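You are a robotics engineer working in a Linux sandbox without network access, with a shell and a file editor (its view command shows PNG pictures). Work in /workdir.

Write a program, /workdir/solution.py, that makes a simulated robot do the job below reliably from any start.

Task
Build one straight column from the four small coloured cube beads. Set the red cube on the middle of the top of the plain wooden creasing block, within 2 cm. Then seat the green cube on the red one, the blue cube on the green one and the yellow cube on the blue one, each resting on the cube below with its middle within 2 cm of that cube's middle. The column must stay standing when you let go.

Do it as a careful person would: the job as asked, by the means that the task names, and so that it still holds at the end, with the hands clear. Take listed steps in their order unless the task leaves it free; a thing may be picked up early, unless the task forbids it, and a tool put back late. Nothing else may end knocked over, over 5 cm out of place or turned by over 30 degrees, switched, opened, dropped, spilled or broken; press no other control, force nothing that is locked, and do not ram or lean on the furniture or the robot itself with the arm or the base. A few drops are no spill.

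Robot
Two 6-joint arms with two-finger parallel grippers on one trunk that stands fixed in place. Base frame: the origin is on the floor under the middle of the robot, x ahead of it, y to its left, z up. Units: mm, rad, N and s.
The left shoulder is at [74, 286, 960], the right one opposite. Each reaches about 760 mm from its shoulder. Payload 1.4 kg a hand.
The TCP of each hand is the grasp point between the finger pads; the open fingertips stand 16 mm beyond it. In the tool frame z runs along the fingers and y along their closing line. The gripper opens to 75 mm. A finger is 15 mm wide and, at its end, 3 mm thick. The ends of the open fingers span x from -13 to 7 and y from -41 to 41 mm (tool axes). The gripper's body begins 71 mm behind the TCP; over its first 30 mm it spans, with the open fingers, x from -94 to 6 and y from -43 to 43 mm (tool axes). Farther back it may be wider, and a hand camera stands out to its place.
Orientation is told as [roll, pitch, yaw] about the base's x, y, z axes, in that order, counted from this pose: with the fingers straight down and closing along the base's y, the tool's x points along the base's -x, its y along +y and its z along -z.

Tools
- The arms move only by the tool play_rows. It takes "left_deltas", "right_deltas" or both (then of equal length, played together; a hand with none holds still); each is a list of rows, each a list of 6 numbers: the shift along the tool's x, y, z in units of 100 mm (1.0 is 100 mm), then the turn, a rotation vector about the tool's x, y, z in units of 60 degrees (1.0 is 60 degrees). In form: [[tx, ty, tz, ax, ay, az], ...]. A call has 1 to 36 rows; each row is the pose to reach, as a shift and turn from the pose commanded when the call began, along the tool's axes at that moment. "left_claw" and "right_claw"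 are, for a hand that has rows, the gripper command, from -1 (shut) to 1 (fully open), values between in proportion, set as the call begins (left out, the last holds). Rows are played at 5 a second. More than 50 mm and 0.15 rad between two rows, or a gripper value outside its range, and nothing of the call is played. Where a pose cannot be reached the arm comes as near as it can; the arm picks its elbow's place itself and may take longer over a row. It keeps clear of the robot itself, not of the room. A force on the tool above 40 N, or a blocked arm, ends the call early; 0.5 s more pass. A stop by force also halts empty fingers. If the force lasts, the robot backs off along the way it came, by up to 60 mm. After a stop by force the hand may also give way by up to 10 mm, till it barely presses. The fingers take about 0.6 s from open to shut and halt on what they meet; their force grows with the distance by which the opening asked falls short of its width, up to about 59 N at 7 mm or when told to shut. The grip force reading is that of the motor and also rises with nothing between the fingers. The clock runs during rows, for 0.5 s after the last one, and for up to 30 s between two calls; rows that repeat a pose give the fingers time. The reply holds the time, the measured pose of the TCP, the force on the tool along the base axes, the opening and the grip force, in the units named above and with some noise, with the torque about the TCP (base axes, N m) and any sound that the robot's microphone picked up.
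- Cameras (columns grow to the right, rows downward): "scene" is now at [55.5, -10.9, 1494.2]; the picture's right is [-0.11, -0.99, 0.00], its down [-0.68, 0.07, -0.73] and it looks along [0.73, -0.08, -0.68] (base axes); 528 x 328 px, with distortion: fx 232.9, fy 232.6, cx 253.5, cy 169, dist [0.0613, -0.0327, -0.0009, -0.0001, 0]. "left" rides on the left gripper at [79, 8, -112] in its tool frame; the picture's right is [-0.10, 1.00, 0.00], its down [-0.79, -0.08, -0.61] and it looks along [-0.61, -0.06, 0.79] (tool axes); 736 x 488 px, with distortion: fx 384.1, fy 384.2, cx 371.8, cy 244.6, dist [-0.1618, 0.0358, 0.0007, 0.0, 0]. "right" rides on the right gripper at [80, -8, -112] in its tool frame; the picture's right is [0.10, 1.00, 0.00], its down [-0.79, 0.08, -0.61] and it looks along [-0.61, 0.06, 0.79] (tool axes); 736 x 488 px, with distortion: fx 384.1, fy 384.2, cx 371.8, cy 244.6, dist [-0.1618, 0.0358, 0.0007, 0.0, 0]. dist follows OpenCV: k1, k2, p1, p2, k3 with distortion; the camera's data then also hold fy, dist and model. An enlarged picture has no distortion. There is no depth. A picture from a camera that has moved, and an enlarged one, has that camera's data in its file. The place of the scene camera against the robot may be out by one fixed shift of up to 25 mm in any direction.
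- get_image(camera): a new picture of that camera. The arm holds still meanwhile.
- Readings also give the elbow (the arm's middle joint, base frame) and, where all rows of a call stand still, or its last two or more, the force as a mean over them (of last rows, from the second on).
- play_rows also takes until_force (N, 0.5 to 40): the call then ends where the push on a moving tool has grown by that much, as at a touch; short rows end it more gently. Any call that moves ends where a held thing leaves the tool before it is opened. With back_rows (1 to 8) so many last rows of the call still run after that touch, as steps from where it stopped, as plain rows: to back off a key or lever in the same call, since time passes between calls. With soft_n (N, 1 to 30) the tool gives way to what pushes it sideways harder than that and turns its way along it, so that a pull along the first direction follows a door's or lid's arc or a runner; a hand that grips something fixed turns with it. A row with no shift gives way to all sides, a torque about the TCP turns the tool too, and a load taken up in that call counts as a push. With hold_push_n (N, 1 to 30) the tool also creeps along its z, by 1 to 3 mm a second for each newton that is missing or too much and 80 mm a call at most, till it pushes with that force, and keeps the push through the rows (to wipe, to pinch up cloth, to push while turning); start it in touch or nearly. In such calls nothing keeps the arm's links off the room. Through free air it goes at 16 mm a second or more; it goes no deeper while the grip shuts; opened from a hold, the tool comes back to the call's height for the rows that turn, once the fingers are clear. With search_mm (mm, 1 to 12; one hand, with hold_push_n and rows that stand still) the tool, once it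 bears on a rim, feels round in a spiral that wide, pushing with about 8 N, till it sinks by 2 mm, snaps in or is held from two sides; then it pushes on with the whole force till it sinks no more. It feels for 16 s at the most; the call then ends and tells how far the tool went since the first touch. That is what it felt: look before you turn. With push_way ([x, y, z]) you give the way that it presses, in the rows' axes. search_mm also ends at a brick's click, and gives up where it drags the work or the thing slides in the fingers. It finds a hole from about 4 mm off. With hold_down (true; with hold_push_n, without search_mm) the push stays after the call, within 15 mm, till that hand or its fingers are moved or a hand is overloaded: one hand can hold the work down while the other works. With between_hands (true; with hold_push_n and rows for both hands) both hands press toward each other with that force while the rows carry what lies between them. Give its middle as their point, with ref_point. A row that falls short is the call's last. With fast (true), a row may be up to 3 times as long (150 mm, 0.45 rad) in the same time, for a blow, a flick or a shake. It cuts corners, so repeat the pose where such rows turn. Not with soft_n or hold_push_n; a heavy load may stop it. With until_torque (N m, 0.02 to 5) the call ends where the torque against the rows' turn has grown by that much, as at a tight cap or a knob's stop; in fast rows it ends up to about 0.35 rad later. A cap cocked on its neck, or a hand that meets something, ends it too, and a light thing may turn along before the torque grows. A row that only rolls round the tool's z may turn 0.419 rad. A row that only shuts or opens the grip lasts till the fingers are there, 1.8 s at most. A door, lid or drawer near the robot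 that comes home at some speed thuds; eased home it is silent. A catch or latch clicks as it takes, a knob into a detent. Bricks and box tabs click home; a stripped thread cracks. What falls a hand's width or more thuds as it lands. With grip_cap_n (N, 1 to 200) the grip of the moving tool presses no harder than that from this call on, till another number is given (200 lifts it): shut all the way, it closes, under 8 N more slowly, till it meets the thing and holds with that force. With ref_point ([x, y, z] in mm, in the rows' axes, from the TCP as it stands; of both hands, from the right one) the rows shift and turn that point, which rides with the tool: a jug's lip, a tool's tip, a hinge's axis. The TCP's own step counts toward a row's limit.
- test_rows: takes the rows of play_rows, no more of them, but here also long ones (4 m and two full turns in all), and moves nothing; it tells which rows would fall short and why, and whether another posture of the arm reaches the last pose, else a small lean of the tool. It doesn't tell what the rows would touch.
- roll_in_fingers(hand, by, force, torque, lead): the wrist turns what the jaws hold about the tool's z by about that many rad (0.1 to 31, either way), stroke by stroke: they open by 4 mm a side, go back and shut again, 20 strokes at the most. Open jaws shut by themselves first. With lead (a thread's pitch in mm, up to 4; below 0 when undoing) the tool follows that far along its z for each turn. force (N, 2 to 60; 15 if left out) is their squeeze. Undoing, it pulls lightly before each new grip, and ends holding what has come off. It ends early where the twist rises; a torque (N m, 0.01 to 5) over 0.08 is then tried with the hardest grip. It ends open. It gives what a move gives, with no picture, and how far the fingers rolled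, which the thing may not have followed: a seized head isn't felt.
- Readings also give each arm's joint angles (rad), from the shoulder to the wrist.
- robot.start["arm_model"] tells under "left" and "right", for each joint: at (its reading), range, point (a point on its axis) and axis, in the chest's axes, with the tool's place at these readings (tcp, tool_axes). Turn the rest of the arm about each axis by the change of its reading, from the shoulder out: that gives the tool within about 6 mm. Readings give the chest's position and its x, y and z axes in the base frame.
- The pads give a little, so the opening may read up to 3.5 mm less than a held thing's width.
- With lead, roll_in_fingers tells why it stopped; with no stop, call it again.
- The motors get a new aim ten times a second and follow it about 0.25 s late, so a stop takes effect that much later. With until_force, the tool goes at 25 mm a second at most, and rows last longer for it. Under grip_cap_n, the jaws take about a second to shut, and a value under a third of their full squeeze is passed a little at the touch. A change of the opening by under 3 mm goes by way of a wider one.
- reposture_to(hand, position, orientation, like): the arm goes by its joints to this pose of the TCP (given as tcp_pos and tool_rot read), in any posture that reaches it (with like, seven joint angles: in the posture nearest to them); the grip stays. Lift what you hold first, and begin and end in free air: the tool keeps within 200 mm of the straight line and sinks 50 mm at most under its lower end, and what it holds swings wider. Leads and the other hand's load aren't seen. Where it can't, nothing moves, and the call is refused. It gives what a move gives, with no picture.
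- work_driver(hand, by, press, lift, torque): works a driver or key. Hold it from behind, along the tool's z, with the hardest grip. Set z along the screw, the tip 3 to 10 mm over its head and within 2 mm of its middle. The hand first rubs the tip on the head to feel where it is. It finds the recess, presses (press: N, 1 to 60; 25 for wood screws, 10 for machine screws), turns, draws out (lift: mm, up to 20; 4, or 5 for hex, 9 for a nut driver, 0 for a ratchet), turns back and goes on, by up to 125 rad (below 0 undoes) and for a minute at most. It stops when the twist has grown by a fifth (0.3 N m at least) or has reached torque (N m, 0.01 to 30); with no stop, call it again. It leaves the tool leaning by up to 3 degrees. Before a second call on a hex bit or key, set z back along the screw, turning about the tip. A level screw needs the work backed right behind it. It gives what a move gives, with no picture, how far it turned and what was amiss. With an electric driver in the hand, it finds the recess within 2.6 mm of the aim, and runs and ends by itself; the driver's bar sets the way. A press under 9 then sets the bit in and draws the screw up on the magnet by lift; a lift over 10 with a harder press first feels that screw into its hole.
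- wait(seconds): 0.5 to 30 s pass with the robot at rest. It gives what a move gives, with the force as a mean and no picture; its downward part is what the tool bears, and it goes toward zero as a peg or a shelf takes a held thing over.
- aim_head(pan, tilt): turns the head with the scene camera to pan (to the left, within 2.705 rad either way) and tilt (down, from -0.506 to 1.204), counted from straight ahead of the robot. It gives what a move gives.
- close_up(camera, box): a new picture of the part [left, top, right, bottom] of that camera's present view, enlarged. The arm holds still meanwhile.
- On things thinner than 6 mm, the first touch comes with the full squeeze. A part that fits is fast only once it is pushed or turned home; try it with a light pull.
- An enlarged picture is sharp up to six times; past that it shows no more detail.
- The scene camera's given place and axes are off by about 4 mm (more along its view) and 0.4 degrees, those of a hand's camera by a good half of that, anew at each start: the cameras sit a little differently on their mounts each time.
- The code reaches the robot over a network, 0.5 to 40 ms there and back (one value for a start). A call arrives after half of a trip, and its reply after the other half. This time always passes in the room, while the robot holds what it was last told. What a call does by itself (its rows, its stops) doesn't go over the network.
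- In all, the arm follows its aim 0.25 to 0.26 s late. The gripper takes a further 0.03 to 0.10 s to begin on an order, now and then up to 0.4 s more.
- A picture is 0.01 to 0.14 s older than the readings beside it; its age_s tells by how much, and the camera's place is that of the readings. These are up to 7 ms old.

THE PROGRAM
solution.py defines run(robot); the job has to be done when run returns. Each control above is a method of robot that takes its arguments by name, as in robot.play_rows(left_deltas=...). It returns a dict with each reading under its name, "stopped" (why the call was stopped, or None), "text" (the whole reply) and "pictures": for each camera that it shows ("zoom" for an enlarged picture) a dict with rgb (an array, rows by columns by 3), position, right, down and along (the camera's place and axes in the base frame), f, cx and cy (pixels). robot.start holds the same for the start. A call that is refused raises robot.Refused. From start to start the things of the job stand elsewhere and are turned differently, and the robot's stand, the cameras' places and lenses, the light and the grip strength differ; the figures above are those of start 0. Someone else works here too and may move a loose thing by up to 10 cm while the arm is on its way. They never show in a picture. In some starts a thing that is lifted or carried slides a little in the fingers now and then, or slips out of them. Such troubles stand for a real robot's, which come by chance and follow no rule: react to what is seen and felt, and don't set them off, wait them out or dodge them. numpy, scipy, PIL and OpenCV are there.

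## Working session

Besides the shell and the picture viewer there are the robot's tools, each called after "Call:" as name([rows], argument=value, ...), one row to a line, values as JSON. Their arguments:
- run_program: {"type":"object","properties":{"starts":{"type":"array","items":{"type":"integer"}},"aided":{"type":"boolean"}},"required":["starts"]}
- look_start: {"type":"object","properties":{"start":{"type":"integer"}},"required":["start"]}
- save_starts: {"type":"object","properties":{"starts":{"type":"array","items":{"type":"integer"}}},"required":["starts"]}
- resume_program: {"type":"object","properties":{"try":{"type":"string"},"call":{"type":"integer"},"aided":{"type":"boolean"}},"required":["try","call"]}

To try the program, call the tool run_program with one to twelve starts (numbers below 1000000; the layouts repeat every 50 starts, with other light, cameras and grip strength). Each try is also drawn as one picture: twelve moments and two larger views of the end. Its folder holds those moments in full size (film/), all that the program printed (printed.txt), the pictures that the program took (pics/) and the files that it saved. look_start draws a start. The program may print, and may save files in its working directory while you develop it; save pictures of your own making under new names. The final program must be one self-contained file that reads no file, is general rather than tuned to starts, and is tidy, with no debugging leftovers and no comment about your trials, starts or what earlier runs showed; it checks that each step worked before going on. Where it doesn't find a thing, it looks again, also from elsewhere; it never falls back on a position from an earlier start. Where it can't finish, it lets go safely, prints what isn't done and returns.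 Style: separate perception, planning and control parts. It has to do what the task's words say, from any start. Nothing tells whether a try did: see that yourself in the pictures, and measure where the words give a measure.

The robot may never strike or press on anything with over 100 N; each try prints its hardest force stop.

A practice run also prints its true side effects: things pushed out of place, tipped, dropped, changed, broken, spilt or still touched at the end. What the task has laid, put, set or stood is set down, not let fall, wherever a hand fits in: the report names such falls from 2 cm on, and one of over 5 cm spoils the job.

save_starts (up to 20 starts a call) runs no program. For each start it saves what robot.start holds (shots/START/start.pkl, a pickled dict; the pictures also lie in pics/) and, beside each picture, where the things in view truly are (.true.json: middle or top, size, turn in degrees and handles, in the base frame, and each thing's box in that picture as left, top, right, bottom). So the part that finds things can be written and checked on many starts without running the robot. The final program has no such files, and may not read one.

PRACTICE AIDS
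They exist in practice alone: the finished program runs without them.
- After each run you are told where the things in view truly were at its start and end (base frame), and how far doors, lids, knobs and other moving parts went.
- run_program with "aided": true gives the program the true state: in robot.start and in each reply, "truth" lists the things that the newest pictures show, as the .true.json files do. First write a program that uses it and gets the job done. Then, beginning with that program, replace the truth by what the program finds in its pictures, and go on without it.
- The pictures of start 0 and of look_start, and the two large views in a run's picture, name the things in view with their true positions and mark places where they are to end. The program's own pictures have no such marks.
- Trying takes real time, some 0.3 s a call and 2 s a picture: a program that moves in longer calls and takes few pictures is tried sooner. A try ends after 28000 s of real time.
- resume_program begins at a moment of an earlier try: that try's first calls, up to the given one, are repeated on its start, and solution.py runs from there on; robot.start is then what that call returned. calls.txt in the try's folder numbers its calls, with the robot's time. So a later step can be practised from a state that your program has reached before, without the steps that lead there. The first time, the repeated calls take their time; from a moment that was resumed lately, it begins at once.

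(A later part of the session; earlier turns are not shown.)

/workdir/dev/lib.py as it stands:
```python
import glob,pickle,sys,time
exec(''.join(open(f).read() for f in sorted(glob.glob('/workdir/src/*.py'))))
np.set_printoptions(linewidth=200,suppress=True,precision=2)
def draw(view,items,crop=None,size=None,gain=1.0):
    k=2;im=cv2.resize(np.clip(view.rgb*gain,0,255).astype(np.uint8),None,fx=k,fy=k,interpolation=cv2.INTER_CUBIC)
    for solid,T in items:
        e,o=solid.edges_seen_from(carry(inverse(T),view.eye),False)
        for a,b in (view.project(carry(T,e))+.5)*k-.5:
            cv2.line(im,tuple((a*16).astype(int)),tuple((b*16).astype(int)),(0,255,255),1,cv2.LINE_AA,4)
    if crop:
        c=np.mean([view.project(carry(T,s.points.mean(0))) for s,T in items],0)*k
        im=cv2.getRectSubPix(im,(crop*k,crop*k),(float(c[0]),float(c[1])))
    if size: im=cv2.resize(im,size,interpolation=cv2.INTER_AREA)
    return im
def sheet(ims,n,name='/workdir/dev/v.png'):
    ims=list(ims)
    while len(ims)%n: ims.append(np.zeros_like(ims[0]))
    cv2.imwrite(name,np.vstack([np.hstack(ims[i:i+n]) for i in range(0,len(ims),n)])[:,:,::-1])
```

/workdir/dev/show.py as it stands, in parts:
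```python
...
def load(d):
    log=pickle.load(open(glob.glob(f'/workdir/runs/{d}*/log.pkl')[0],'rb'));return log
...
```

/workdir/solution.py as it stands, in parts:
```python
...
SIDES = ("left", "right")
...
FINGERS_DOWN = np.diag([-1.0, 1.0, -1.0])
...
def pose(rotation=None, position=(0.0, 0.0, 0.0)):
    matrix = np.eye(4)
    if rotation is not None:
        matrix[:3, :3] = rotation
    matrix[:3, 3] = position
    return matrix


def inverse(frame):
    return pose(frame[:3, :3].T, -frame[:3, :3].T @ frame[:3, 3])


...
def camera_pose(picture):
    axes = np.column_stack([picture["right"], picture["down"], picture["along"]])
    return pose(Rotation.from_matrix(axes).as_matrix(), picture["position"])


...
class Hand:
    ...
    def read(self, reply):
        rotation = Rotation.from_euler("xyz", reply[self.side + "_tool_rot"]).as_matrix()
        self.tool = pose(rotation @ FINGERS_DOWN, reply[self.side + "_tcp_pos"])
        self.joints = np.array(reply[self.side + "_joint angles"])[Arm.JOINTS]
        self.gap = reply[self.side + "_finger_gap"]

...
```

View /workdir/dev/v.png

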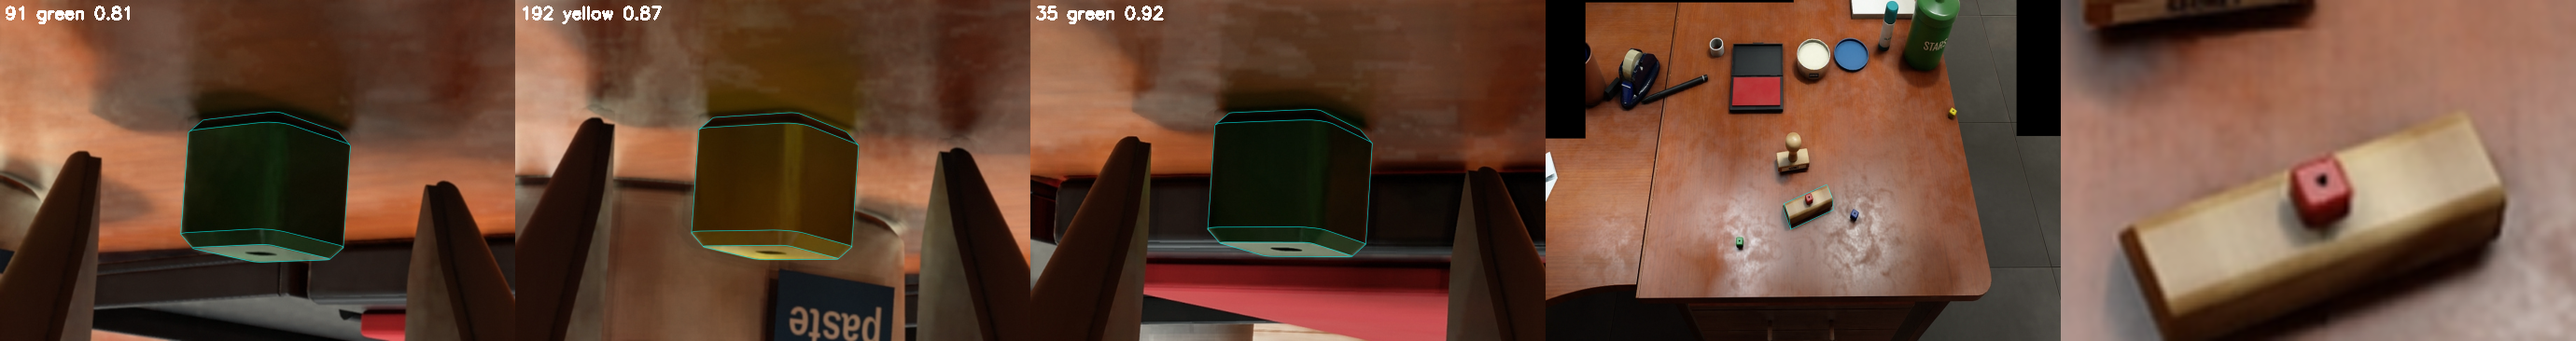

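```bash
cd /workdir && cat > dev/mk.py <<'E'
"""mk.py START FILE...: build solution.py for resume experiments (START's pictures and model are embedded)."""
import pickle,glob,sys,numpy as np
from lib import *
s=pickle.load(open(f'/workdir/shots/{sys.argv[1]}/start.pkl','rb'))
d={'arm_model':s['arm_model'],'chest position':s['chest position'],'lens':{},'mount':{}}
for side in SIDES:
    p=s['pictures'][side];d['lens'][side]={k:(v if k!='rgb' else v.shape) for k,v in p.items()}
    T=pose(Rotation.from_euler('xyz',s[side+'_tool_rot']).as_matrix()@FINGERS_DOWN,s[side+'_tcp_pos']);d['mount'][side]=inverse(T)@camera_pose(p)
src=''.join(open(f).read() for f in sorted(glob.glob('/workdir/src/*.py')))
tail='''
import pickle
_D=pickle.loads(%r)
_inner_run=run
def run(robot):
    st=dict(robot.start); st['arm_model']=_D['arm_model']; st['chest position']=_D['chest position']; st['pictures']={}
    for side in SIDES:
        T=pose(Rotation.from_euler('xyz',st[side+'_tool_rot']).as_matrix()@FINGERS_DOWN,st[side+'_tcp_pos'])@_D['mount'][side]
        st['pictures'][side]=dict(_D['lens'][side],rgb=np.zeros(_D['lens'][side]['rgb']),position=T[:3,3],right=T[:3,0],down=T[:3,1],along=T[:3,2])
    class R:
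        start=st
        def __getattr__(self,n): return getattr(robot,n)
    _inner_run(R())
'''%pickle.dumps(d)
open('/workdir/solution.py','w').write(src+''.join(open('/workdir/dev/'+f).read() for f in sys.argv[2:])+tail)
E
python3 dev/mk.py 22 x2.py; grep SURVEY runs/014_start33/trace.txt | sed -n 2,3p
```

```text
SURVEY#25 block [407.3 -41.5] 112 column 1 [array([406.4, -42.4])] loose {'green': [611.0, -21.0, 746.0], 'blue': [392.0, -126.0, 746.0], 'yellow': [578.0, -344.0, 746.0]}
SURVEY#36 block [407.3 -41.5] 112 column 1 [array([406.5, -42.4])] loose {'green': [349.0, 81.0, 746.0], 'blue': [392.0, -126.0, 746.0], 'yellow': [578.0, -344.0, 746.0]}
```

Call:
resume_program(try="runs/014_start22", call=1)

```text
start 22: the program ran to its end; ended at 38 s after 20 calls; force stops 0; side effects: none; picture: runs/016_start22/film.png
truly, at the start (base frame, mm): bead middle [484.0, 154.0, 746.0], turned -156.0 degrees; creasing block middle [516.0, -68.0, 752.0], turned 111.0 degrees; bead middle [691.0, -27.0, 746.0], turned 179.0 degrees; bead middle [461.0, -208.0, 746.0], turned 168.0 degrees; bead middle [707.0, -67.0, 746.0], turned 167.0 degrees; folded note middle [471.0, 580.0, 744.0]; rubber stamp middle [570.0, 88.0, 777.0], turned -82.0 degrees; sticker tin lid middle [795.0, -272.0, 868.0], turned -80.0 degrees; sticker tin middle [795.0, -272.0, 800.0], turned -80.0 degrees; glue stick cap middle [815.0, -190.0, 822.0], turned -80.0 degrees; glue stick middle [815.0, -190.0, 785.0], turned -80.0 degrees; paste tub lid middle [792.0, -115.0, 743.0], turned -90.0 degrees
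truly, at the end (base frame, mm): bead middle [484.0, 154.0, 746.0], turned -156.0 degrees; creasing block middle [516.0, -68.0, 752.0], turned 111.0 degrees; bead middle [691.0, -27.0, 746.0], turned 179.0 degrees; bead middle [707.0, -67.0, 746.0], turned 167.0 degrees; sticker tin middle [811.0, -271.0, 800.0], turned -80.0 degrees; sticker tin lid middle [811.0, -271.0, 868.0], turned -80.0 degrees; glue stick cap middle [815.0, -190.0, 822.0], turned -80.0 degrees; glue stick middle [815.0, -190.0, 785.0], turned -80.0 degrees; paste tub lid middle [792.0, -115.0, 743.0], turned -90.0 degrees; paste tub middle [770.0, -30.0, 755.0], turned -90.0 degrees; sketch pad middle [990.0, -200.0, 746.0], turned -90.0 degrees; folded note middle [471.0, 580.0, 744.0]; ink pad middle [704.0, 90.0, 746.0], turned -90.0 degrees; ink pad lid middle [779.0, 90.0, 743.0], turned to 178.0 degrees (shut 0.0, open 178.0); rubber stamp middle [570.0, 88.0, 777.0], turned -82.0 degrees; paste brush middle [980.0, 0.0, 745.0], turned -90.0 degrees
truly, parts that move: ink pad lid turns from 0 (shut) to 178 (open) degrees: 178 at the start, 178 to 178 on the way, 178 at the end
r 660 z 810 got r 657.7 z 813.2 lean 51.7 j [1.045, 1.093, 0.099] F [-6.7, -1.3, 0.8] t 14.4 
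right hand would fall short: row 11, 12, 13, 14, 15 (row 11: the arm is stretched; short by 4.0 mm and 0.0 rad; no clear posture reaches the last pose from here; it does with the tool turned by [0.052, -0.524, 0.0] rad about the base axes)
r 680 z 810 got r 680.6 z 816.6 lean 52.7 j [1.152, 0.88, 0.19] F [-8.9, -1.0, 0.9] t 16.0 
r 690 z 810 got r 689.1 z 817.1 lean 52.3 j [1.216, 0.745, 0.267] F [-9.9, -1.5, 0.9] t 17.6 
r 695 z 810 got r 694.5 z 817.4 lean 52.2 j [1.264, 0.649, 0.316] F [-9.7, -1.6, 1.0] t 19.1 
r 699 z 810 got r 699.6 z 817.6 lean 52.4 j [1.309, 0.56, 0.36] F [-9.2, -1.1, 1.0] t 20.7 
r 702 z 810 got r 702.4 z 817.8 lean 52.4 j [1.349, 0.478, 0.4] F [-9.2, -1.2, 2.0] t 22.2 
r 705 z 810 got r 706.5 z 817.5 lean 52.7 j [1.419, 0.342, 0.461] F [-6.7, -0.9, 1.3] t 23.8 
r 708 z 810 got r 707.7 z 811.6 lean 52.7 j [1.477, 0.246, 0.499] F [0.9, -0.1, -1.2] t 25.3 
r 711 z 810 got r 704.8 z 804.9 lean 51.8 j [1.477, 0.264, 0.499] F [1.4, -1.3, -1.6] t 26.3 
r 705 z 810 got r 699.2 z 803.9 lean 51.7 j [1.346, 0.532, 0.361] F [8.5, 0.6, -0.9] t 27.8 
r 699 z 810 got r 691.0 z 798.6 lean 51.0 j [1.286, 0.665, 0.3] F [9.1, 1.2, -1.1] t 29.4 
r 699 z 800 got r 692.0 z 793.8 lean 51.5 j [1.288, 0.688, 0.267] F [7.0, 0.6, -0.3] t 30.9 
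r 699 z 790 got r 696.0 z 796.5 lean 52.7 j [1.29, 0.688, 0.246] F [3.0, -0.3, 1.5] t 32.5 
r 699 z 800 got r 692.9 z 793.8 lean 51.8 j [1.288, 0.691, 0.257] F [-3.7, -0.4, -1.4] t 34.0 
r 699 z 810 got r 690.9 z 794.5 lean 51.2 j [1.285, 0.686, 0.278] F [2.1, 0.5, -2.6] t 35.6 
r 660 z 830 got r 652.4 z 819.5 lean 51.0 j [1.019, 1.11, 0.122] F [7.3, 0.7, -0.7] t 38.3
```

```bash
cd /workdir && wc -l src/*.py dev/*.py && cat src/a_head.py src/d_plan.py
```

```text
   161 src/a_head.py
   173 src/b_fit.py
   249 src/c_find.py
   148 src/d_plan.py
   421 src/e_control.py
    19 dev/an2.py
    12 dev/an2b.py
    24 dev/an2c.py
     8 dev/an3.py
    24 dev/an4.py
    17 dev/an5.py
    24 dev/an6.py
    64 dev/base.py
    15 dev/check.py
    91 dev/debug.py
    21 dev/e1.py
    35 dev/e2.py
    32 dev/e3.py
    15 dev/e4.py
    15 dev/e5.py
    38 dev/e6.py
     9 dev/ed.py
    18 dev/lib.py
    24 dev/mk.py
    20 dev/show.py
    24 dev/sum.py
    16 dev/t1.py
     9 dev/t10.py
     8 dev/t11.py
    17 dev/t12.py
    32 dev/t2.py
    14 dev/t3.py
    18 dev/t4.py
    15 dev/t5.py
    40 dev/t6.py
    28 dev/t7.py
     8 dev/t8.py
    13 dev/t9.py
    33 dev/x1.py
    25 dev/x2.py
  1977 total
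"""Stack the red, green, blue and yellow beads on the middle of the creasing block.

Perception  finds the beads, the block and the obstacles with the scene camera, and
            measures poses close up by fitting solid models to hand camera pictures.
Planning    chooses the hand, its heading and its lean for each carry.
Control     steers by the hand camera, because the arms are soft and their readings coarse.

Lengths are in mm and angles in rad. A pose is a 4 x 4 matrix. A hand is told by its grip
frame: the tool's axes, set midway between the lowest corners of the two fingers.
"""
from collections import namedtuple

import cv2
import numpy as np
from scipy import ndimage
from scipy.spatial import ConvexHull, cKDTree
from scipy.spatial.transform import Rotation

ORDER = ("red", "green", "blue", "yellow")
SIDES = ("left", "right")
BEAD_SIZE = 12.0
BLOCK_HEIGHT = 24.0
DESK_HEIGHT = 740.0
WORK_AREA = np.array([(x, y, DESK_HEIGHT) for x in (230.0, 830.0) for y in (-450.0, 390.0)])
FULL_GAP = 75.0
WORKING_GAP = 30.0
FINGERTIP = np.array([6.0, 0.0, 16.0])      # the origin of the grip frame, seen from the TCP
FINGERS_DOWN = np.diag([-1.0, 1.0, -1.0])
UP = np.array([0.0, 0.0, 1.0])


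# ============================================================================= geometry

def pose(rotation=None, position=(0.0, 0.0, 0.0)):
    matrix = np.eye(4)
    if rotation is not None:
        matrix[:3, :3] = rotation
    matrix[:3, 3] = position
    return matrix


def inverse(frame):
    return pose(frame[:3, :3].T, -frame[:3, :3].T @ frame[:3, 3])


def carry(frame, points):
    return np.asarray(points, float) @ frame[:3, :3].T + frame[:3, 3]


def shifted(frame, shift):
    return pose(frame[:3, :3], frame[:3, 3] + shift)


def stacked(frame, height):
    """The same pose, moved along its own z."""
    return shifted(frame, height * frame[:3, 2])


def turn(vector):
    return Rotation.from_rotvec(vector).as_matrix()


def turn_vector(rotation):
    return Rotation.from_matrix(rotation).as_rotvec()


def blend(start, end, part):
    swing = turn_vector(end[:3, :3] @ start[:3, :3].T)
    return pose(turn(part * swing) @ start[:3, :3], start[:3, 3] + part * (end[:3, 3] - start[:3, 3]))


def upright(position, heading):
    return pose(turn(UP * heading), position)


def heading_of(frame):
    return np.arctan2(frame[1, 0], frame[0, 0])


def leaning(lean):
    """The axes of a hand that points down and, by that angle, ahead."""
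    return turn([0.0, -lean, 0.0]) @ FINGERS_DOWN


def lean_of(grip):
    """How far a hand points ahead, away from the side of its camera."""
    return np.arctan2(-grip[2, 0], -grip[2, 2])


def wrapped(angle, period=2 * np.pi):
    return (angle + period / 2) % period - period / 2


def unit(vector):
    return vector / np.linalg.norm(vector, axis=-1, keepdims=True)


class Solid:
    """A body of convex parts, kept as its edges and the normals of the two faces along each."""

    def __init__(self, *parts):
        ends, faces = [], []
        for hull in map(ConvexHull, parts):
            normals = hull.equations[:, :3]
            for index, (corners, neighbours) in enumerate(zip(hull.simplices, hull.neighbors)):
                for k, other in enumerate(neighbours):
                    if other > index and normals[index] @ normals[other] < 0.9999:
                        ends.append(hull.points[np.delete(corners, k)])
                        faces.append(normals[[index, other]])
        self.parts = [np.array(part, float) for part in parts]
        self.points = np.vstack(self.parts)
        self.ends = np.array(ends)
        self.faces = np.array(faces)
        self.sharp = (self.faces[:, 0] * self.faces[:, 1]).sum(axis=1) < 0.8

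    def edges_seen_from(self, eye, outline_only):
        """The ends of the edges that show, and for each a direction out of the body."""
        front = np.einsum("efk,ek->ef", self.faces, eye - self.ends[:, 0]) > 0
        outline = front[:, 0] != front[:, 1]
        seen = outline if outline_only else outline | (front[:, 0] & self.sharp)
        return self.ends[seen], self.faces[seen].sum(axis=1)

    def skin(self, spacing=3.0):
        """Points spread along all edges."""
        counts = np.linalg.norm(self.ends[:, 1] - self.ends[:, 0], axis=1) // spacing + 2
        return np.vstack([np.linspace(a, b, int(n)) for (a, b), n in zip(self.ends, counts)])


def bead_solid(radius=2.0, chamfer=1.2):
    """A cube with rounded upright edges and a chamfer round its top and its bottom."""
    half = BEAD_SIZE / 2
    points = []
    for quarter, centre in enumerate([(1, 1), (-1, 1), (-1, -1), (1, -1)]):
        for angle in (quarter + np.linspace(0, 1, 5)) * np.pi / 2:
            for arc, height in ((radius, half - chamfer), (radius - chamfer, half)):
                x, y = np.multiply(centre, half - radius) + arc * np.array([np.cos(angle), np.sin(angle)])
                points += [(x, y, height), (x, y, -height)]
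    return Solid(points)


def block_solid():
    """A bar along x with one sloping flank; the origin is the middle of its flat top."""
    profile = [(20.8, -24.0), (-10.7, -24.0), (-12.5, -23.3), (-13.2, -21.5), (-13.2, -4.5),
               (-12.85, -2.8), (-11.9, -1.3), (-10.4, -0.35), (-8.7, 0.0), (8.7, 0.0),
               (10.3, -0.3), (11.8, -1.2), (12.8, -2.7), (20.8, -21.5)]
    return Solid([(x, y, z) for x in (-42.5, 42.5) for y, z in profile])


def fingers_solid(gap):
    """The ends of the two fingers, in the grip frame."""
    finger = np.array([(0, 0, 0), (0, 2.6, -0.4), (-11.2, 0, 0), (-11.2, 2.6, -0.4),
                       (0, 0, -40), (0, 9.7, -40), (-52, 0, -40), (-52, 9.7, -40)])
    return Solid(*[(finger + [0, gap / 2, 0]) * [1, side, 1] for side in (-1, 1)])


BEAD = bead_solid()
BEAD_LIES = [BEAD, Solid(BEAD.points[:, [2, 1, 0]]), Solid(BEAD.points[:, [0, 2, 1]])]
DISTANT_BEAD = bead_solid(1.4, 0.01)
BLOCK = block_solid()


# ============================================================================= planning

class Arm:
    """The kinematics of one arm, from the robot's own description of it."""

    JOINTS = [0, 1, 3, 4, 5, 6]

    def __init__(self, start, side):
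        model = start["arm_model"][side]
        chest = np.array(start["chest position"])
        self.side = side
        self.zero = np.array(model["at"])[self.JOINTS]
        self.limits = np.array(model["range"])[self.JOINTS].T
        self.pivots = np.array(model["point"])[self.JOINTS] + chest
        self.axes = unit(np.array(model["axis"])[self.JOINTS])
        self.tip = pose(turn(turn_vector(np.array(model["tool_axes"]).T)), np.array(model["tcp"]) + chest)
        self.tip = self.tip @ pose(None, FINGERTIP)

    def bearing(self, point):
        return np.arctan2(*(point - self.pivots[0])[1::-1])

    def distance(self, points):
        return np.linalg.norm((points - self.pivots[0])[..., :2], axis=-1)

    def forward(self, joints):
        """The grip frames and their Jacobians for rows of joint angles."""
        frames = np.tile(np.eye(4), (len(joints), 1, 1))
        pivots, axes = [], []
        for pivot, axis, angles in zip(self.pivots, self.axes, (joints - self.zero).T):
            pivots.append(frames[:, :3, :3] @ pivot + frames[:, :3, 3])
            axes.append(frames[:, :3, :3] @ axis)
            joint = np.tile(np.eye(4), (len(joints), 1, 1))
            joint[:, :3, :3] = turn(np.outer(angles, axis))
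            joint[:, :3, 3] = pivot - joint[:, :3, :3] @ pivot
            frames = frames @ joint
        frames = frames @ self.tip
        twists = np.concatenate([np.cross(axes, frames[:, :3, 3] - np.array(pivots)), axes], axis=2)
        return frames, twists.transpose(1, 2, 0)

    @staticmethod
    def joint_steps(jacobians, starts, ends):
        """The small changes of the joints that lead from grip frames to others near them."""
        lever = np.array([1, 1, 1, 600.0, 600.0, 600.0])
        swing = turn_vector(ends[:, :3, :3] @ starts[:, :3, :3].transpose(0, 2, 1))
        error = np.hstack([ends[:, :3, 3] - starts[:, :3, 3], swing]) * lever
        weighted = jacobians * lever[:, None]
        back = weighted.transpose(0, 2, 1)
        return np.linalg.solve(back @ weighted + 25.0 * np.eye(6), back @ error[..., None])[..., 0], error

    def shortfall(self, grips):
        """By about how many mm the arm misses each of these grip frames."""
        joints = np.tile([0.0, 0.8, 1.2, 0.6, 1.57, 0.0], (len(grips), 1))
        joints[:, 0] = [self.bearing(grip[:3, 3]) for grip in grips]
        for _ in range(30):
            frames, jacobians = self.forward(joints)
            step, error = self.joint_steps(jacobians, frames, grips)
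            step *= 0.3 / np.maximum(np.abs(step).max(axis=1, keepdims=True), 0.3)
            joints = np.clip(joints + step, self.limits[0] + 0.04, self.limits[1] - 0.04)
        return np.linalg.norm(error, axis=1)


def hand_points():
    """Points on the fingers, the gripper's body, the camera and its line of sight, in the grip frame."""
    points = []
    for depth in np.arange(0, 89, 8):
        for x in np.linspace(0, -11 - 1.02 * depth, 2 + depth // 16):
            points += [(x, side * (WORKING_GAP / 2 + 3 + 0.3 * depth), -depth) for side in (-1, 1)]
    points += [(x, y, z) for x in (-100, -50, 0) for y in (-48, 0, 48) for z in (-90, -130, -170)]
    points += [(x, y, z) for x in (30, 60, 88) for y in (-20, 20) for z in (-115, -145)]
    points += list(np.linspace([10, 0, -17], [64, 0, -110], 6))
    return np.array(points, float)


HAND = hand_points()
HAND_MARGIN = 8.0 + 0.1 * np.linalg.norm(HAND, axis=1)
LEANS = np.radians([20, 25, 30, 35, 40, 45, 50])
# Where the left hand stands to look over the desk (x, y, z, heading, lean); the right one mirrors it.
LOOKOUTS = [(340.0, 400.0, 985.0, -0.75, 0.45), (460.0, 220.0, 950.0, -1.3, 0.25),
            (300.0, 200.0, 950.0, -1.3, 0.0), (540.0, 280.0, 940.0, -1.0, 0.45)]
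Grasp = namedtuple("Grasp", "cost grip")
Transfer = namedtuple("Transfer", "cost side pick")


def hold(lean):
    """The pose in the grip frame of a bead that is pinched well by a hand of that lean."""
    return inverse(pose(leaning(lean), [-4.5 + 5.7 * lean, 0.0, -3.0]))


def crowding(obstacles, grips):
    """For each grip frame, a cost that grows as the hand comes near anything."""
    points = np.array([carry(grip, HAND) for grip in grips])
    distances = obstacles.query(points, distance_upper_bound=1.5 * HAND_MARGIN.max())[0]
    lack = np.clip(1.0 - distances / (1.5 * HAND_MARGIN), 0.0, 1.0) ** 2
    return 8.0 * lack.max(axis=1) + 0.6 * lack.sum(axis=1)


def best_grasp(arm, obstacles, spot, held, skew_cost, offset=np.zeros(3)):
    """The best grip frame that has a bead, held so, upright at the spot with any heading.

    The offset is how far the arm's readings put the spot from where the obstacles were mapped.
    """
    skews = np.radians(np.arange(0, 360, 7.5))
    grips = np.array([spot @ upright([0, 0, 0], skew) @ inverse(held) for skew in skews])
    bearing = arm.bearing(spot[:3, 3])
    swings = np.abs(wrapped(np.arctan2(-grips[:, 0, 1], grips[:, 1, 1]) - bearing))
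    grips, skews, swings = (values[swings < 1.2] for values in (grips, skews, swings))
    outward = np.array([np.cos(bearing), np.sin(bearing), 0.0])
    trials = [(0.8, 3.0 * outward), (0.1, 25.0 * outward), (0.03, 100.0 * UP)]
    missed = arm.shortfall(np.array([shifted(grip, shift) for _, shift in trials for grip in grips]))
    cost = (skew_cost * np.abs(wrapped(skews, np.pi / 2)) + 0.8 * swings ** 2
            + crowding(obstacles, [shifted(grip, -offset) for grip in grips])
            + [weight for weight, _ in trials] @ missed.reshape(len(trials), -1))
    return Grasp(cost.min(), grips[cost.argmin()])


def plan_transfer(arms, scene, colour, bead, seat, offset=np.zeros(3)):
    """The best arm and pick for a bead, with the same lean fit for the seat if one is given."""
    near_bead, near_seat = scene.obstacles(colour), scene.obstacles(colour, with_block=False)
    plans = []
    for arm in arms:
        for lean in LEANS:
            pick = best_grasp(arm, near_bead, bead, hold(lean), 4.0, offset)
            place = 0.0 if seat is None else best_grasp(arm, near_seat, seat, hold(lean), 1.0).cost
            plans.append(Transfer(pick.cost + place + 1.5 * lean, arm.side, pick.grip))
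    return min(plans, key=lambda plan: plan.cost)


def free_spot(arms, scene, colour):
    """A place for a bead on bare desk, far from other things and edges, and near both arms."""
    obstacles = scene.obstacles(colour)
    spots = scene.bare[::7]
    surrounded = cKDTree(scene.bare).query_ball_point(spots, 70.0, return_length=True)
    room = np.minimum(obstacles.query(spots + 10 * UP, distance_upper_bound=90.0)[0], 90.0)
    reach = np.max([arm.distance(spots) for arm in arms], axis=0)
    merit = room + 250.0 * surrounded / surrounded.max() - 0.5 * np.maximum(reach, 460.0)
    return upright(spots[merit.argmax()] + UP * BEAD_SIZE / 2, 0.0)


def clear_height(obstacles, start, end, lowest):
    """The height from which on the hand passes everything on its way between two grip frames."""
    for height in lowest + np.arange(0.0, 130.0, 15.0):
        ends = [shifted(grip, UP * (height - grip[2, 3])) for grip in (start, end)]
        points = np.array([carry(blend(*ends, part), HAND) for part in np.linspace(0, 1, 25)])
        if obstacles.query(points, distance_upper_bound=40.0)[0].min() > 32.0:
            break
    return height
```

```bash
cd /workdir && cat src/e_control.py
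```

```text
# ============================================================================== control

class Setback(Exception):
    """A step did not work out; the desk has to be looked over again."""


def close_up(robot, name, lens, camera, points):
    """An enlarged picture of the part of a camera's view that holds the points."""
    local = carry(inverse(camera), points)
    local[:, 2] = np.maximum(local[:, 2], 0.7 * np.abs(local[:, :2]).max(axis=1))
    pixels = cv2.projectPoints(local, np.zeros(3), np.zeros(3), lens_matrix(lens),
                               np.asarray(lens.get("dist", np.zeros(5)), float))[0][:, 0]
    full = np.array(lens["rgb"].shape[1::-1], float)
    size = full * np.clip((np.ptp(pixels, axis=0) / full).max(), 1 / 6, 0.98)
    corner = np.clip((pixels.min(axis=0) + pixels.max(axis=0) - size) / 2, 0, full - size)
    box = [int(round(value)) for value in (*corner, *(corner + size))]
    return robot.close_up(camera=name, box=box)["pictures"]["zoom"]


class DeadBands:
    """Friction holds each joint until its command has run ahead; this tracks by how much it has."""

    USUAL = np.array([0.005, 0.011, 0.006, 0.005, 0.003, 0.003])

    def __init__(self):
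        self.half_width = self.USUAL
        self.lead = np.zeros(6)

    def update(self, asked, moved):
        lead = self.lead + asked - moved
        sliding = np.abs(moved) > 0.0035
        way = np.where(sliding, np.sign(moved), np.sign(lead))
        if np.abs(asked).max() > 0.25:
            self.half_width = self.USUAL
        else:
            at_edge = np.where(sliding, way * self.lead < 0, way * lead > self.half_width)
            found = np.where(at_edge, (self.half_width + way * lead) / 2, self.half_width)
            self.half_width = np.clip(found, 0.5 * self.USUAL, 2.0 * self.USUAL)
        self.lead = np.where(sliding, way * self.half_width, np.clip(lead, -self.half_width, self.half_width))

    def slack(self, step):
        """What has to be added to a step of the joints for them to carry it out."""
        return (np.sign(step) * self.half_width - self.lead) * np.clip(np.abs(step) / 0.002 - 0.5, 0, 1)


class Hand:
    """One arm with its gripper and camera. All poses are as this arm's readings have them."""

    def __init__(self, robot, side):
        self.robot, self.side = robot, side
        self.arm = Arm(robot.start, side)
        self.read(robot.start)
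        self.command = self.tool
        self.lens = robot.start["pictures"][side]
        self.mount = inverse(self.tool) @ camera_pose(self.lens)
        self.tip = pose(None, FINGERTIP)
        self.calibrated = False
        self.bands = DeadBands()
        self.sag = 20.0                 # how much lower than its readings the hand was last found to be
        self.held = None                # the fit of the held bead, in the grip frame

    def read(self, reply):
        rotation = Rotation.from_euler("xyz", reply[self.side + "_tool_rot"]).as_matrix()
        self.tool = pose(rotation @ FINGERS_DOWN, reply[self.side + "_tcp_pos"])
        self.joints = np.array(reply[self.side + "_joint angles"])[Arm.JOINTS]
        self.gap = reply[self.side + "_finger_gap"]

    @property
    def grip(self):
        return self.tool @ self.tip

    @property
    def aim(self):
        return self.command @ self.tip

    # ---- moving

    def play(self, path, gap=None, **options):
        """Command a row for each grip frame of the path, and tell whether the hand got there."""
        steps = [inverse(self.command) @ grip @ inverse(self.tip) for grip in path]
        rows = [np.r_[step[:3, 3] / 100, turn_vector(step[:3, :3]) * 3 / np.pi].tolist() for step in steps]
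        options[self.side + "_deltas"] = rows
        if gap is not None:
            options[self.side + "_claw"] = 2 * gap / FULL_GAP - 1
        reply = self.robot.play_rows(**options)
        before, asked = self.joints, self.joint_step(self.aim, path[-1])
        self.read(reply)
        self.bands.update(asked, self.joints - before)
        self.command = pose(turn(turn_vector(path[-1][:3, :3])), path[-1][:3, 3]) @ inverse(self.tip)
        arrived = not reply["stopped"] and np.linalg.norm((self.command - self.tool)[:3, 3]) < 35.0
        if not arrived:
            self.command = self.tool
        if reply["stopped"]:
            raise Setback(f"the {self.side} arm was stopped: {reply['stopped']}")
        return arrived

    def jacobian(self):
        return self.arm.forward(self.joints[None])[1]

    def joint_step(self, start, end):
        return Arm.joint_steps(self.jacobian(), start[None], end[None])[0][0]

    def move(self, goal, gap=None, stride=24.0):
        """Go straight to a grip frame at about stride mm a row, starting and ending gently."""
        for _ in range(2):
            way = inverse(self.aim) @ goal
            rows = max(np.linalg.norm(way[:3, 3]) / stride, np.linalg.norm(turn_vector(way[:3, :3])) / 0.08)
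            rows = int(np.clip(np.ceil(rows) + 1, 2, 35))
            parts = 0.5 - 0.5 * np.cos(np.pi * np.arange(1, rows + 1) / rows)
            if self.play([blend(self.aim, goal, part) for part in parts] + [goal], gap):
                return
        raise Setback(f"the {self.side} arm fell short of its goal")

    def nudge(self, goal, take_up_slack=True):
        """Move by what is missing to a nearby grip frame; joints that turn back get their slack added."""
        extra = self.jacobian()[0] @ self.bands.slack(self.joint_step(self.grip, goal)) * take_up_slack
        self.move(pose(turn(extra[3:]) @ goal[:3, :3] @ self.grip[:3, :3].T @ self.aim[:3, :3],
                       self.aim[:3, 3] + goal[:3, 3] - self.grip[:3, 3] + extra[:3]), stride=6.0)

    def rise_to(self, height):
        if self.aim[2, 3] < height:
            self.move(shifted(self.aim, UP * (height - self.aim[2, 3])))

    def travel(self, goal, height, gap=None):
        """Go up to that height and over to above the goal."""
        self.rise_to(height)
        self.move(shifted(goal, UP * (height - goal[2, 3])), gap)

    def set_gap(self, gap, rows=4, **options):
        self.play([self.aim] * rows, gap, **options)

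    def go_to_lookout(self, index):
        """Stand high above the desk; the first lookout is also clear of the scene camera's view."""
        x, y, z, heading, lean = LOOKOUTS[index]
        mirror = 1 if self.side == "left" else -1
        goal = pose(turn(heading * mirror * UP) @ leaning(lean), [x, y * mirror, z])
        if np.linalg.norm((self.grip - goal)[:3, 3]) > 30.0:
            self.rise_to(DESK_HEIGHT + 180.0)
            self.move(goal)

    def descend(self, measure, tolerance):
        """Bring a frame that rides with the hand down on a target; measure() gives both anew."""
        unanswered, meant = 0.0, None
        for _ in range(30):
            riding, target = measure()
            *aside, height = carry(inverse(target), riding[:3, 3])
            miss = np.hypot(*aside)
            askew = np.arccos(min(riding[:3, 2] @ target[:3, 2], 1.0)) > 0.09
            low = height < 4.0
            unanswered = unanswered + height - meant if low and meant is not None and meant < 4.0 else 0.0
            in_line = miss < (1.6 * tolerance if low else tolerance + 0.25 * height) and not (askew and height < 15.0)
            if in_line and (height < 1.2 or unanswered > 2.0 + 2.5 * height):
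                return
            meant = 0.45 * height - 0.3 - 0.3 * unanswered if in_line else np.clip(height, 18.0 if askew else 7.0, 25.0)
            goal = stacked(target, meant)
            if height < 2.0 and not in_line:
                goal = shifted(riding, (meant - height) * target[:3, 2])
            elif height < 12.0:
                goal = pose(riding[:3, :3], goal[:3, 3])
            self.nudge(goal @ inverse(riding) @ self.grip, take_up_slack=not (low and in_line))
        raise Setback(f"the {self.side} hand did not settle on its target")

    def lower_to_desk(self):
        """Go down in short steps until the hand no longer follows."""
        heights = [self.grip[2, 3]]
        while len(heights) < 4 or heights[-4] - heights[-1] > 3.0:
            self.move(shifted(self.aim, -3.0 * UP))
            heights.append(self.grip[2, 3])

    def let_go(self):
        self.set_gap(WORKING_GAP)
        self.held = None
        self.rise_to(self.grip[2, 3] + 35.0)

    # ---- looking

    def look(self, points):
        view = View(close_up(self.robot, self.side, self.lens, self.tool @ self.mount, points))
        self.tool = view.camera @ inverse(self.mount)
        return view

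    def look_at(self, solid, frame, margin):
        ways = np.vstack([np.eye(3), -np.eye(3)])
        return self.look(np.vstack([carry(frame, solid.points) + margin * way for way in ways]))

    def calibrate(self):
        """Measure where the fully open fingertips lie in front of the camera."""
        view = self.look(carry(self.grip, [(0, y, z) for y in (-50, 50) for z in (-25, 20)]))
        fit = fit_fingertips(view, self.grip, self.gap)
        if fit.support > 0.6:
            self.tip = pose(None, carry(inverse(self.tool), fit.pose[:3, 3]))
            self.calibrated = True

    def shadow(self, view, with_bead=True):
        """Mask of what the fingers and a held bead cover."""
        mask = view.silhouette(fingers_solid(self.gap), self.grip, grow=0.7)
        if self.held and with_bead:
            mask |= view.silhouette(self.held.solid, self.grip @ self.held.pose, grow=0.7)
        return mask

    def find(self, colour, shapes, guess, leeway, swivels):
        """Fit a thing that should lie within leeway mm of the guess, first roughly, then enlarged."""
        view = self.look_at(shapes[0], guess, leeway)
        guesses = [(shapes[0], guess @ upright([0, 0, 0], swivel)) for swivel in swivels]
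        fit = fit_solid(view, colour, guesses, leeway / 3, 0.05, 0.2, self.shadow(view))
        view = self.look_at(fit.solid, fit.pose, 8.0)
        guesses = [(shape, fit.pose) for shape in shapes]
        fit = fit_solid(view, colour, guesses, 6.0, 0.05, 0.1, self.shadow(view))
        if fit.support < 0.45:
            raise Setback(f"nothing {colour} of the right shape is where it was seen")
        return fit

    def follow(self, colour, known):
        """Fit a thing again after a small move."""
        view = self.look_at(known.solid, known.pose, 6.0)
        fit = fit_solid(view, colour, [(known.solid, known.pose)], 3.0, 0.015, 0.02, self.shadow(view))
        if fit.support < 0.4:
            return self.find(colour, [known.solid], known.pose, 15.0, (0.0, -0.4, 0.4))
        return fit

    def has_bead(self):
        return self.held is not None and 6.0 < self.gap < 19.0

    def check_held(self, colour):
        """Fit the bead in the fingers again, since it may have slid."""
        if not self.has_bead():
            raise Setback(f"the {colour} bead is not in the fingers")
        view = self.look_at(BEAD, self.grip @ self.held.pose, 8.0)
        hidden = self.shadow(view, with_bead=False)
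        solid, guess = self.held.solid, self.grip @ self.held.pose
        fit = fit_solid(view, colour, [(solid, guess)], 2.0, 0.04, 0.04, hidden)
        if fit.support < 0.75:
            guesses = [(solid, pose(turn(angle * self.grip[:3, 1]) @ guess[:3, :3], guess[:3, 3]))
                       for angle in np.linspace(-0.5, 0.5, 5)]
            other = fit_solid(view, colour, guesses, 4.0, 0.15, 0.15, hidden)
            fit = other if other.support > fit.support + 0.05 else fit
        self.held = fit._replace(pose=inverse(self.grip) @ fit.pose)
        if fit.support < 0.35:
            raise Setback(f"the {colour} bead cannot be made out in the fingers")


class Stacker:
    """Looks the desk over, moves one bead, checks the result, and so on until the column stands."""

    def __init__(self, robot):
        self.robot = robot
        self.hands = {side: Hand(robot, side) for side in SIDES}
        self.arms = [hand.arm for hand in self.hands.values()]
        self.scene = None
        self.built = 0
        self.moving = None              # the colour of the bead that is being moved
        self.doubted = {colour: [] for colour in ORDER}

    def park(self):
        for hand in self.hands.values():
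            hand.go_to_lookout(0)

    def scene_view(self):
        self.robot.aim_head(pan=0.0, tilt=1.0)
        lens = self.robot.get_image(camera="scene")["pictures"]["scene"]
        low, high = WORK_AREA.min(axis=0), WORK_AREA.max(axis=0)
        tiles = []
        for x in ((0.0, 0.47), (0.42, 1.0)):
            for y in ((0.0, 0.51), (0.49, 1.0)):
                corners = [low + (high - low) * [a, b, 0] for a in x for b in y]
                tiles.append(close_up(self.robot, "scene", lens, camera_pose(lens), corners))
        return View(stitch(tiles))

    def search(self, seek):
        """What seek(view) first finds in the hand cameras' views from their lookouts, or None."""
        for index in range(len(LOOKOUTS)):
            for side, hand in self.hands.items():
                hand.go_to_lookout(index)
                found = seek(View(self.robot.get_image(camera=side)["pictures"][side]))
                hand.go_to_lookout(0)
                if found is not None:
                    return found
        return None

    def survey(self):
        self.park()
        view = self.scene_view()
        block = find_block(view)
        block = self.search(find_block) if block is None else block
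        if block is None:
            raise Setback("the block is not to be seen")
        self.scene = scene = Scene(view, block, self.built, self.doubted)
        self.built = len(scene.column)
        for colour in ORDER[self.built:self.built + 1]:
            if colour not in scene.loose and self.search(lambda other: scene.add_bead(
                    other, colour, likeliest(other, spot_beads(other, colour), self.doubted[colour]))) is None:
                raise Setback(f"the {colour} bead is not to be seen")

    def pick(self, hand, plan, seat):
        colour = self.moving
        seen = self.scene.loose[colour]
        hand.travel(plan.pick, DESK_HEIGHT + 130.0, WORKING_GAP if hand.calibrated else FULL_GAP)
        if not hand.calibrated:
            hand.calibrate()
        hand.move(shifted(plan.pick, 65.0 * UP), WORKING_GAP)
        self.doubted[colour].append(seen[:3, 3])
        bead = hand.find(colour, BEAD_LIES, shifted(seen, hand.sag * UP), 45.0, (0.0, -0.5, 0.5))
        self.doubted[colour].pop()
        offset = bead.pose[:3, 3] - seen[:3, 3]
        hand.sag = offset[2]
        plan = plan_transfer([hand.arm], self.scene, colour, bead.pose, seat, offset)
        held = inverse(plan.pick) @ bead.pose
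        hand.nudge(stacked(bead.pose, 45.0) @ inverse(held))

        def measure():
            nonlocal bead
            bead = hand.follow(colour, bead)
            return hand.grip @ held, bead.pose

        hand.descend(measure, tolerance=1.5)
        hand.held = bead._replace(pose=inverse(hand.grip) @ bead.pose)
        hand.set_gap(0.0, rows=7, grip_cap_n=12.0)
        hand.rise_to(hand.grip[2, 3] + 30.0)
        hand.check_held(colour)

    def bring(self, hand, spot, held, hover):
        """Carry the bead, as low as is safe, to so many mm above a spot."""
        goal = best_grasp(hand.arm, self.scene.obstacles(self.moving, with_block=False), spot, held, 1.0).grip
        start = shifted(hand.grip, -hand.sag * UP)
        height = clear_height(self.scene.obstacles(self.moving), start, goal, max(goal[2, 3] + hover, start[2, 3]))
        hand.travel(goal, height + hand.sag)
        hand.move(shifted(goal, (hover + hand.sag) * UP))

    def stack(self, hand):
        colour, scene = self.moving, self.scene
        seat = scene.seat()

        def check_held():
            hand.check_held(colour)
            if not 0.1 < lean_of(inverse(hand.held.pose)) < 0.96:
                raise Setback(f"the {colour} bead has turned in the fingers")

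        check_held()
        self.bring(hand, seat, hand.held.pose, 38.0)
        check_held()
        if scene.column:
            below, rise = ORDER[self.built - 1], BEAD_SIZE
            base = hand.find(below, BEAD_LIES, shifted(scene.column[-1], hand.sag * UP), 45.0, (0.0, -0.5, 0.5))
        else:
            below, rise = "wood", BEAD_SIZE / 2
            base = hand.find(below, [BLOCK], shifted(scene.block, hand.sag * UP), 45.0, (0.0, np.pi))
        offset = stacked(base.pose, rise)[:3, 3] - seat[:3, 3]
        hand.sag = offset[2]
        grasp = best_grasp(hand.arm, scene.obstacles(colour, with_block=False), stacked(base.pose, rise),
                           hand.held.pose, 1.0, offset)
        resting = inverse(base.pose) @ grasp.grip @ hand.held.pose
        hand.nudge(stacked(base.pose @ resting, 35.0) @ inverse(hand.held.pose))

        def measure():
            nonlocal base
            check_held()
            base = hand.follow(below, base)
            return hand.grip @ hand.held.pose, base.pose @ resting

        hand.descend(measure, tolerance=1.0)
        hand.move(shifted(hand.aim, -1.2 * UP))
        bead = hand.held._replace(pose=hand.grip @ hand.held.pose)
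        hand.let_go()
        bead = hand.follow(colour, bead)
        view = hand.look_at(base.solid, base.pose, 8.0)
        hidden = hand.shadow(view) | view.silhouette(bead.solid, bead.pose, grow=0.7)
        base = fit_solid(view, below, [(base.solid, base.pose)], 4.0, 0.03, 0.03, hidden)
        self.check_seat(carry(inverse(base.pose @ resting), bead.pose[:3, 3]))

    def check_seat(self, error):
        if np.hypot(*error[:2]) > (3.2 if self.built else 5.0) or abs(error[2]) > 4.0:
            raise Setback(f"the {self.moving} bead does not sit well")
        self.built += 1

    def empty_hands(self):
        """Set a bead that is still held on a free part of the desk."""
        for hand in self.hands.values():
            if hand.held:
                hand.set_gap(None)
            if hand.has_bead():
                lean = np.clip(lean_of(hand.grip), LEANS[0], LEANS[-2])
                self.bring(hand, free_spot(self.arms, self.scene, self.moving), hold(lean), 25.0)
                hand.lower_to_desk()
                hand.let_go()
            elif hand.held:
                hand.held = None
                hand.rise_to(hand.grip[2, 3] + 35.0)

    def advance(self):
        """Take up one bead, and seat it on the column if it is the next and that can be done well."""
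        scene = self.scene
        strays = scene.in_the_way()
        self.moving = colour = strays[0] if strays else ORDER[self.built]
        seat = scene.seat()
        fetch = plan_transfer(self.arms, scene, colour, scene.loose[colour], None)
        plan = plan_transfer(self.arms, scene, colour, scene.loose[colour], seat)
        if strays or fetch.cost + 4.0 < plan.cost:
            self.pick(self.hands[fetch.side], fetch, None)
        else:
            self.pick(self.hands[plan.side], plan, seat)
            self.stack(self.hands[plan.side])

    def work(self):
        for _ in range(16):
            try:
                self.empty_hands()
                self.survey()
                if self.built == len(ORDER):
                    return True
                self.advance()
            except (Setback, self.robot.Refused) as setback:
                print(f"Looking again, as {setback}.")
        return False


def run(robot):
    stacker = Stacker(robot)
    if stacker.work():
        print("The column of four beads stands on the block.")
    else:
        print("Not done: the column lacks", ", ".join(ORDER[stacker.built:]))
```

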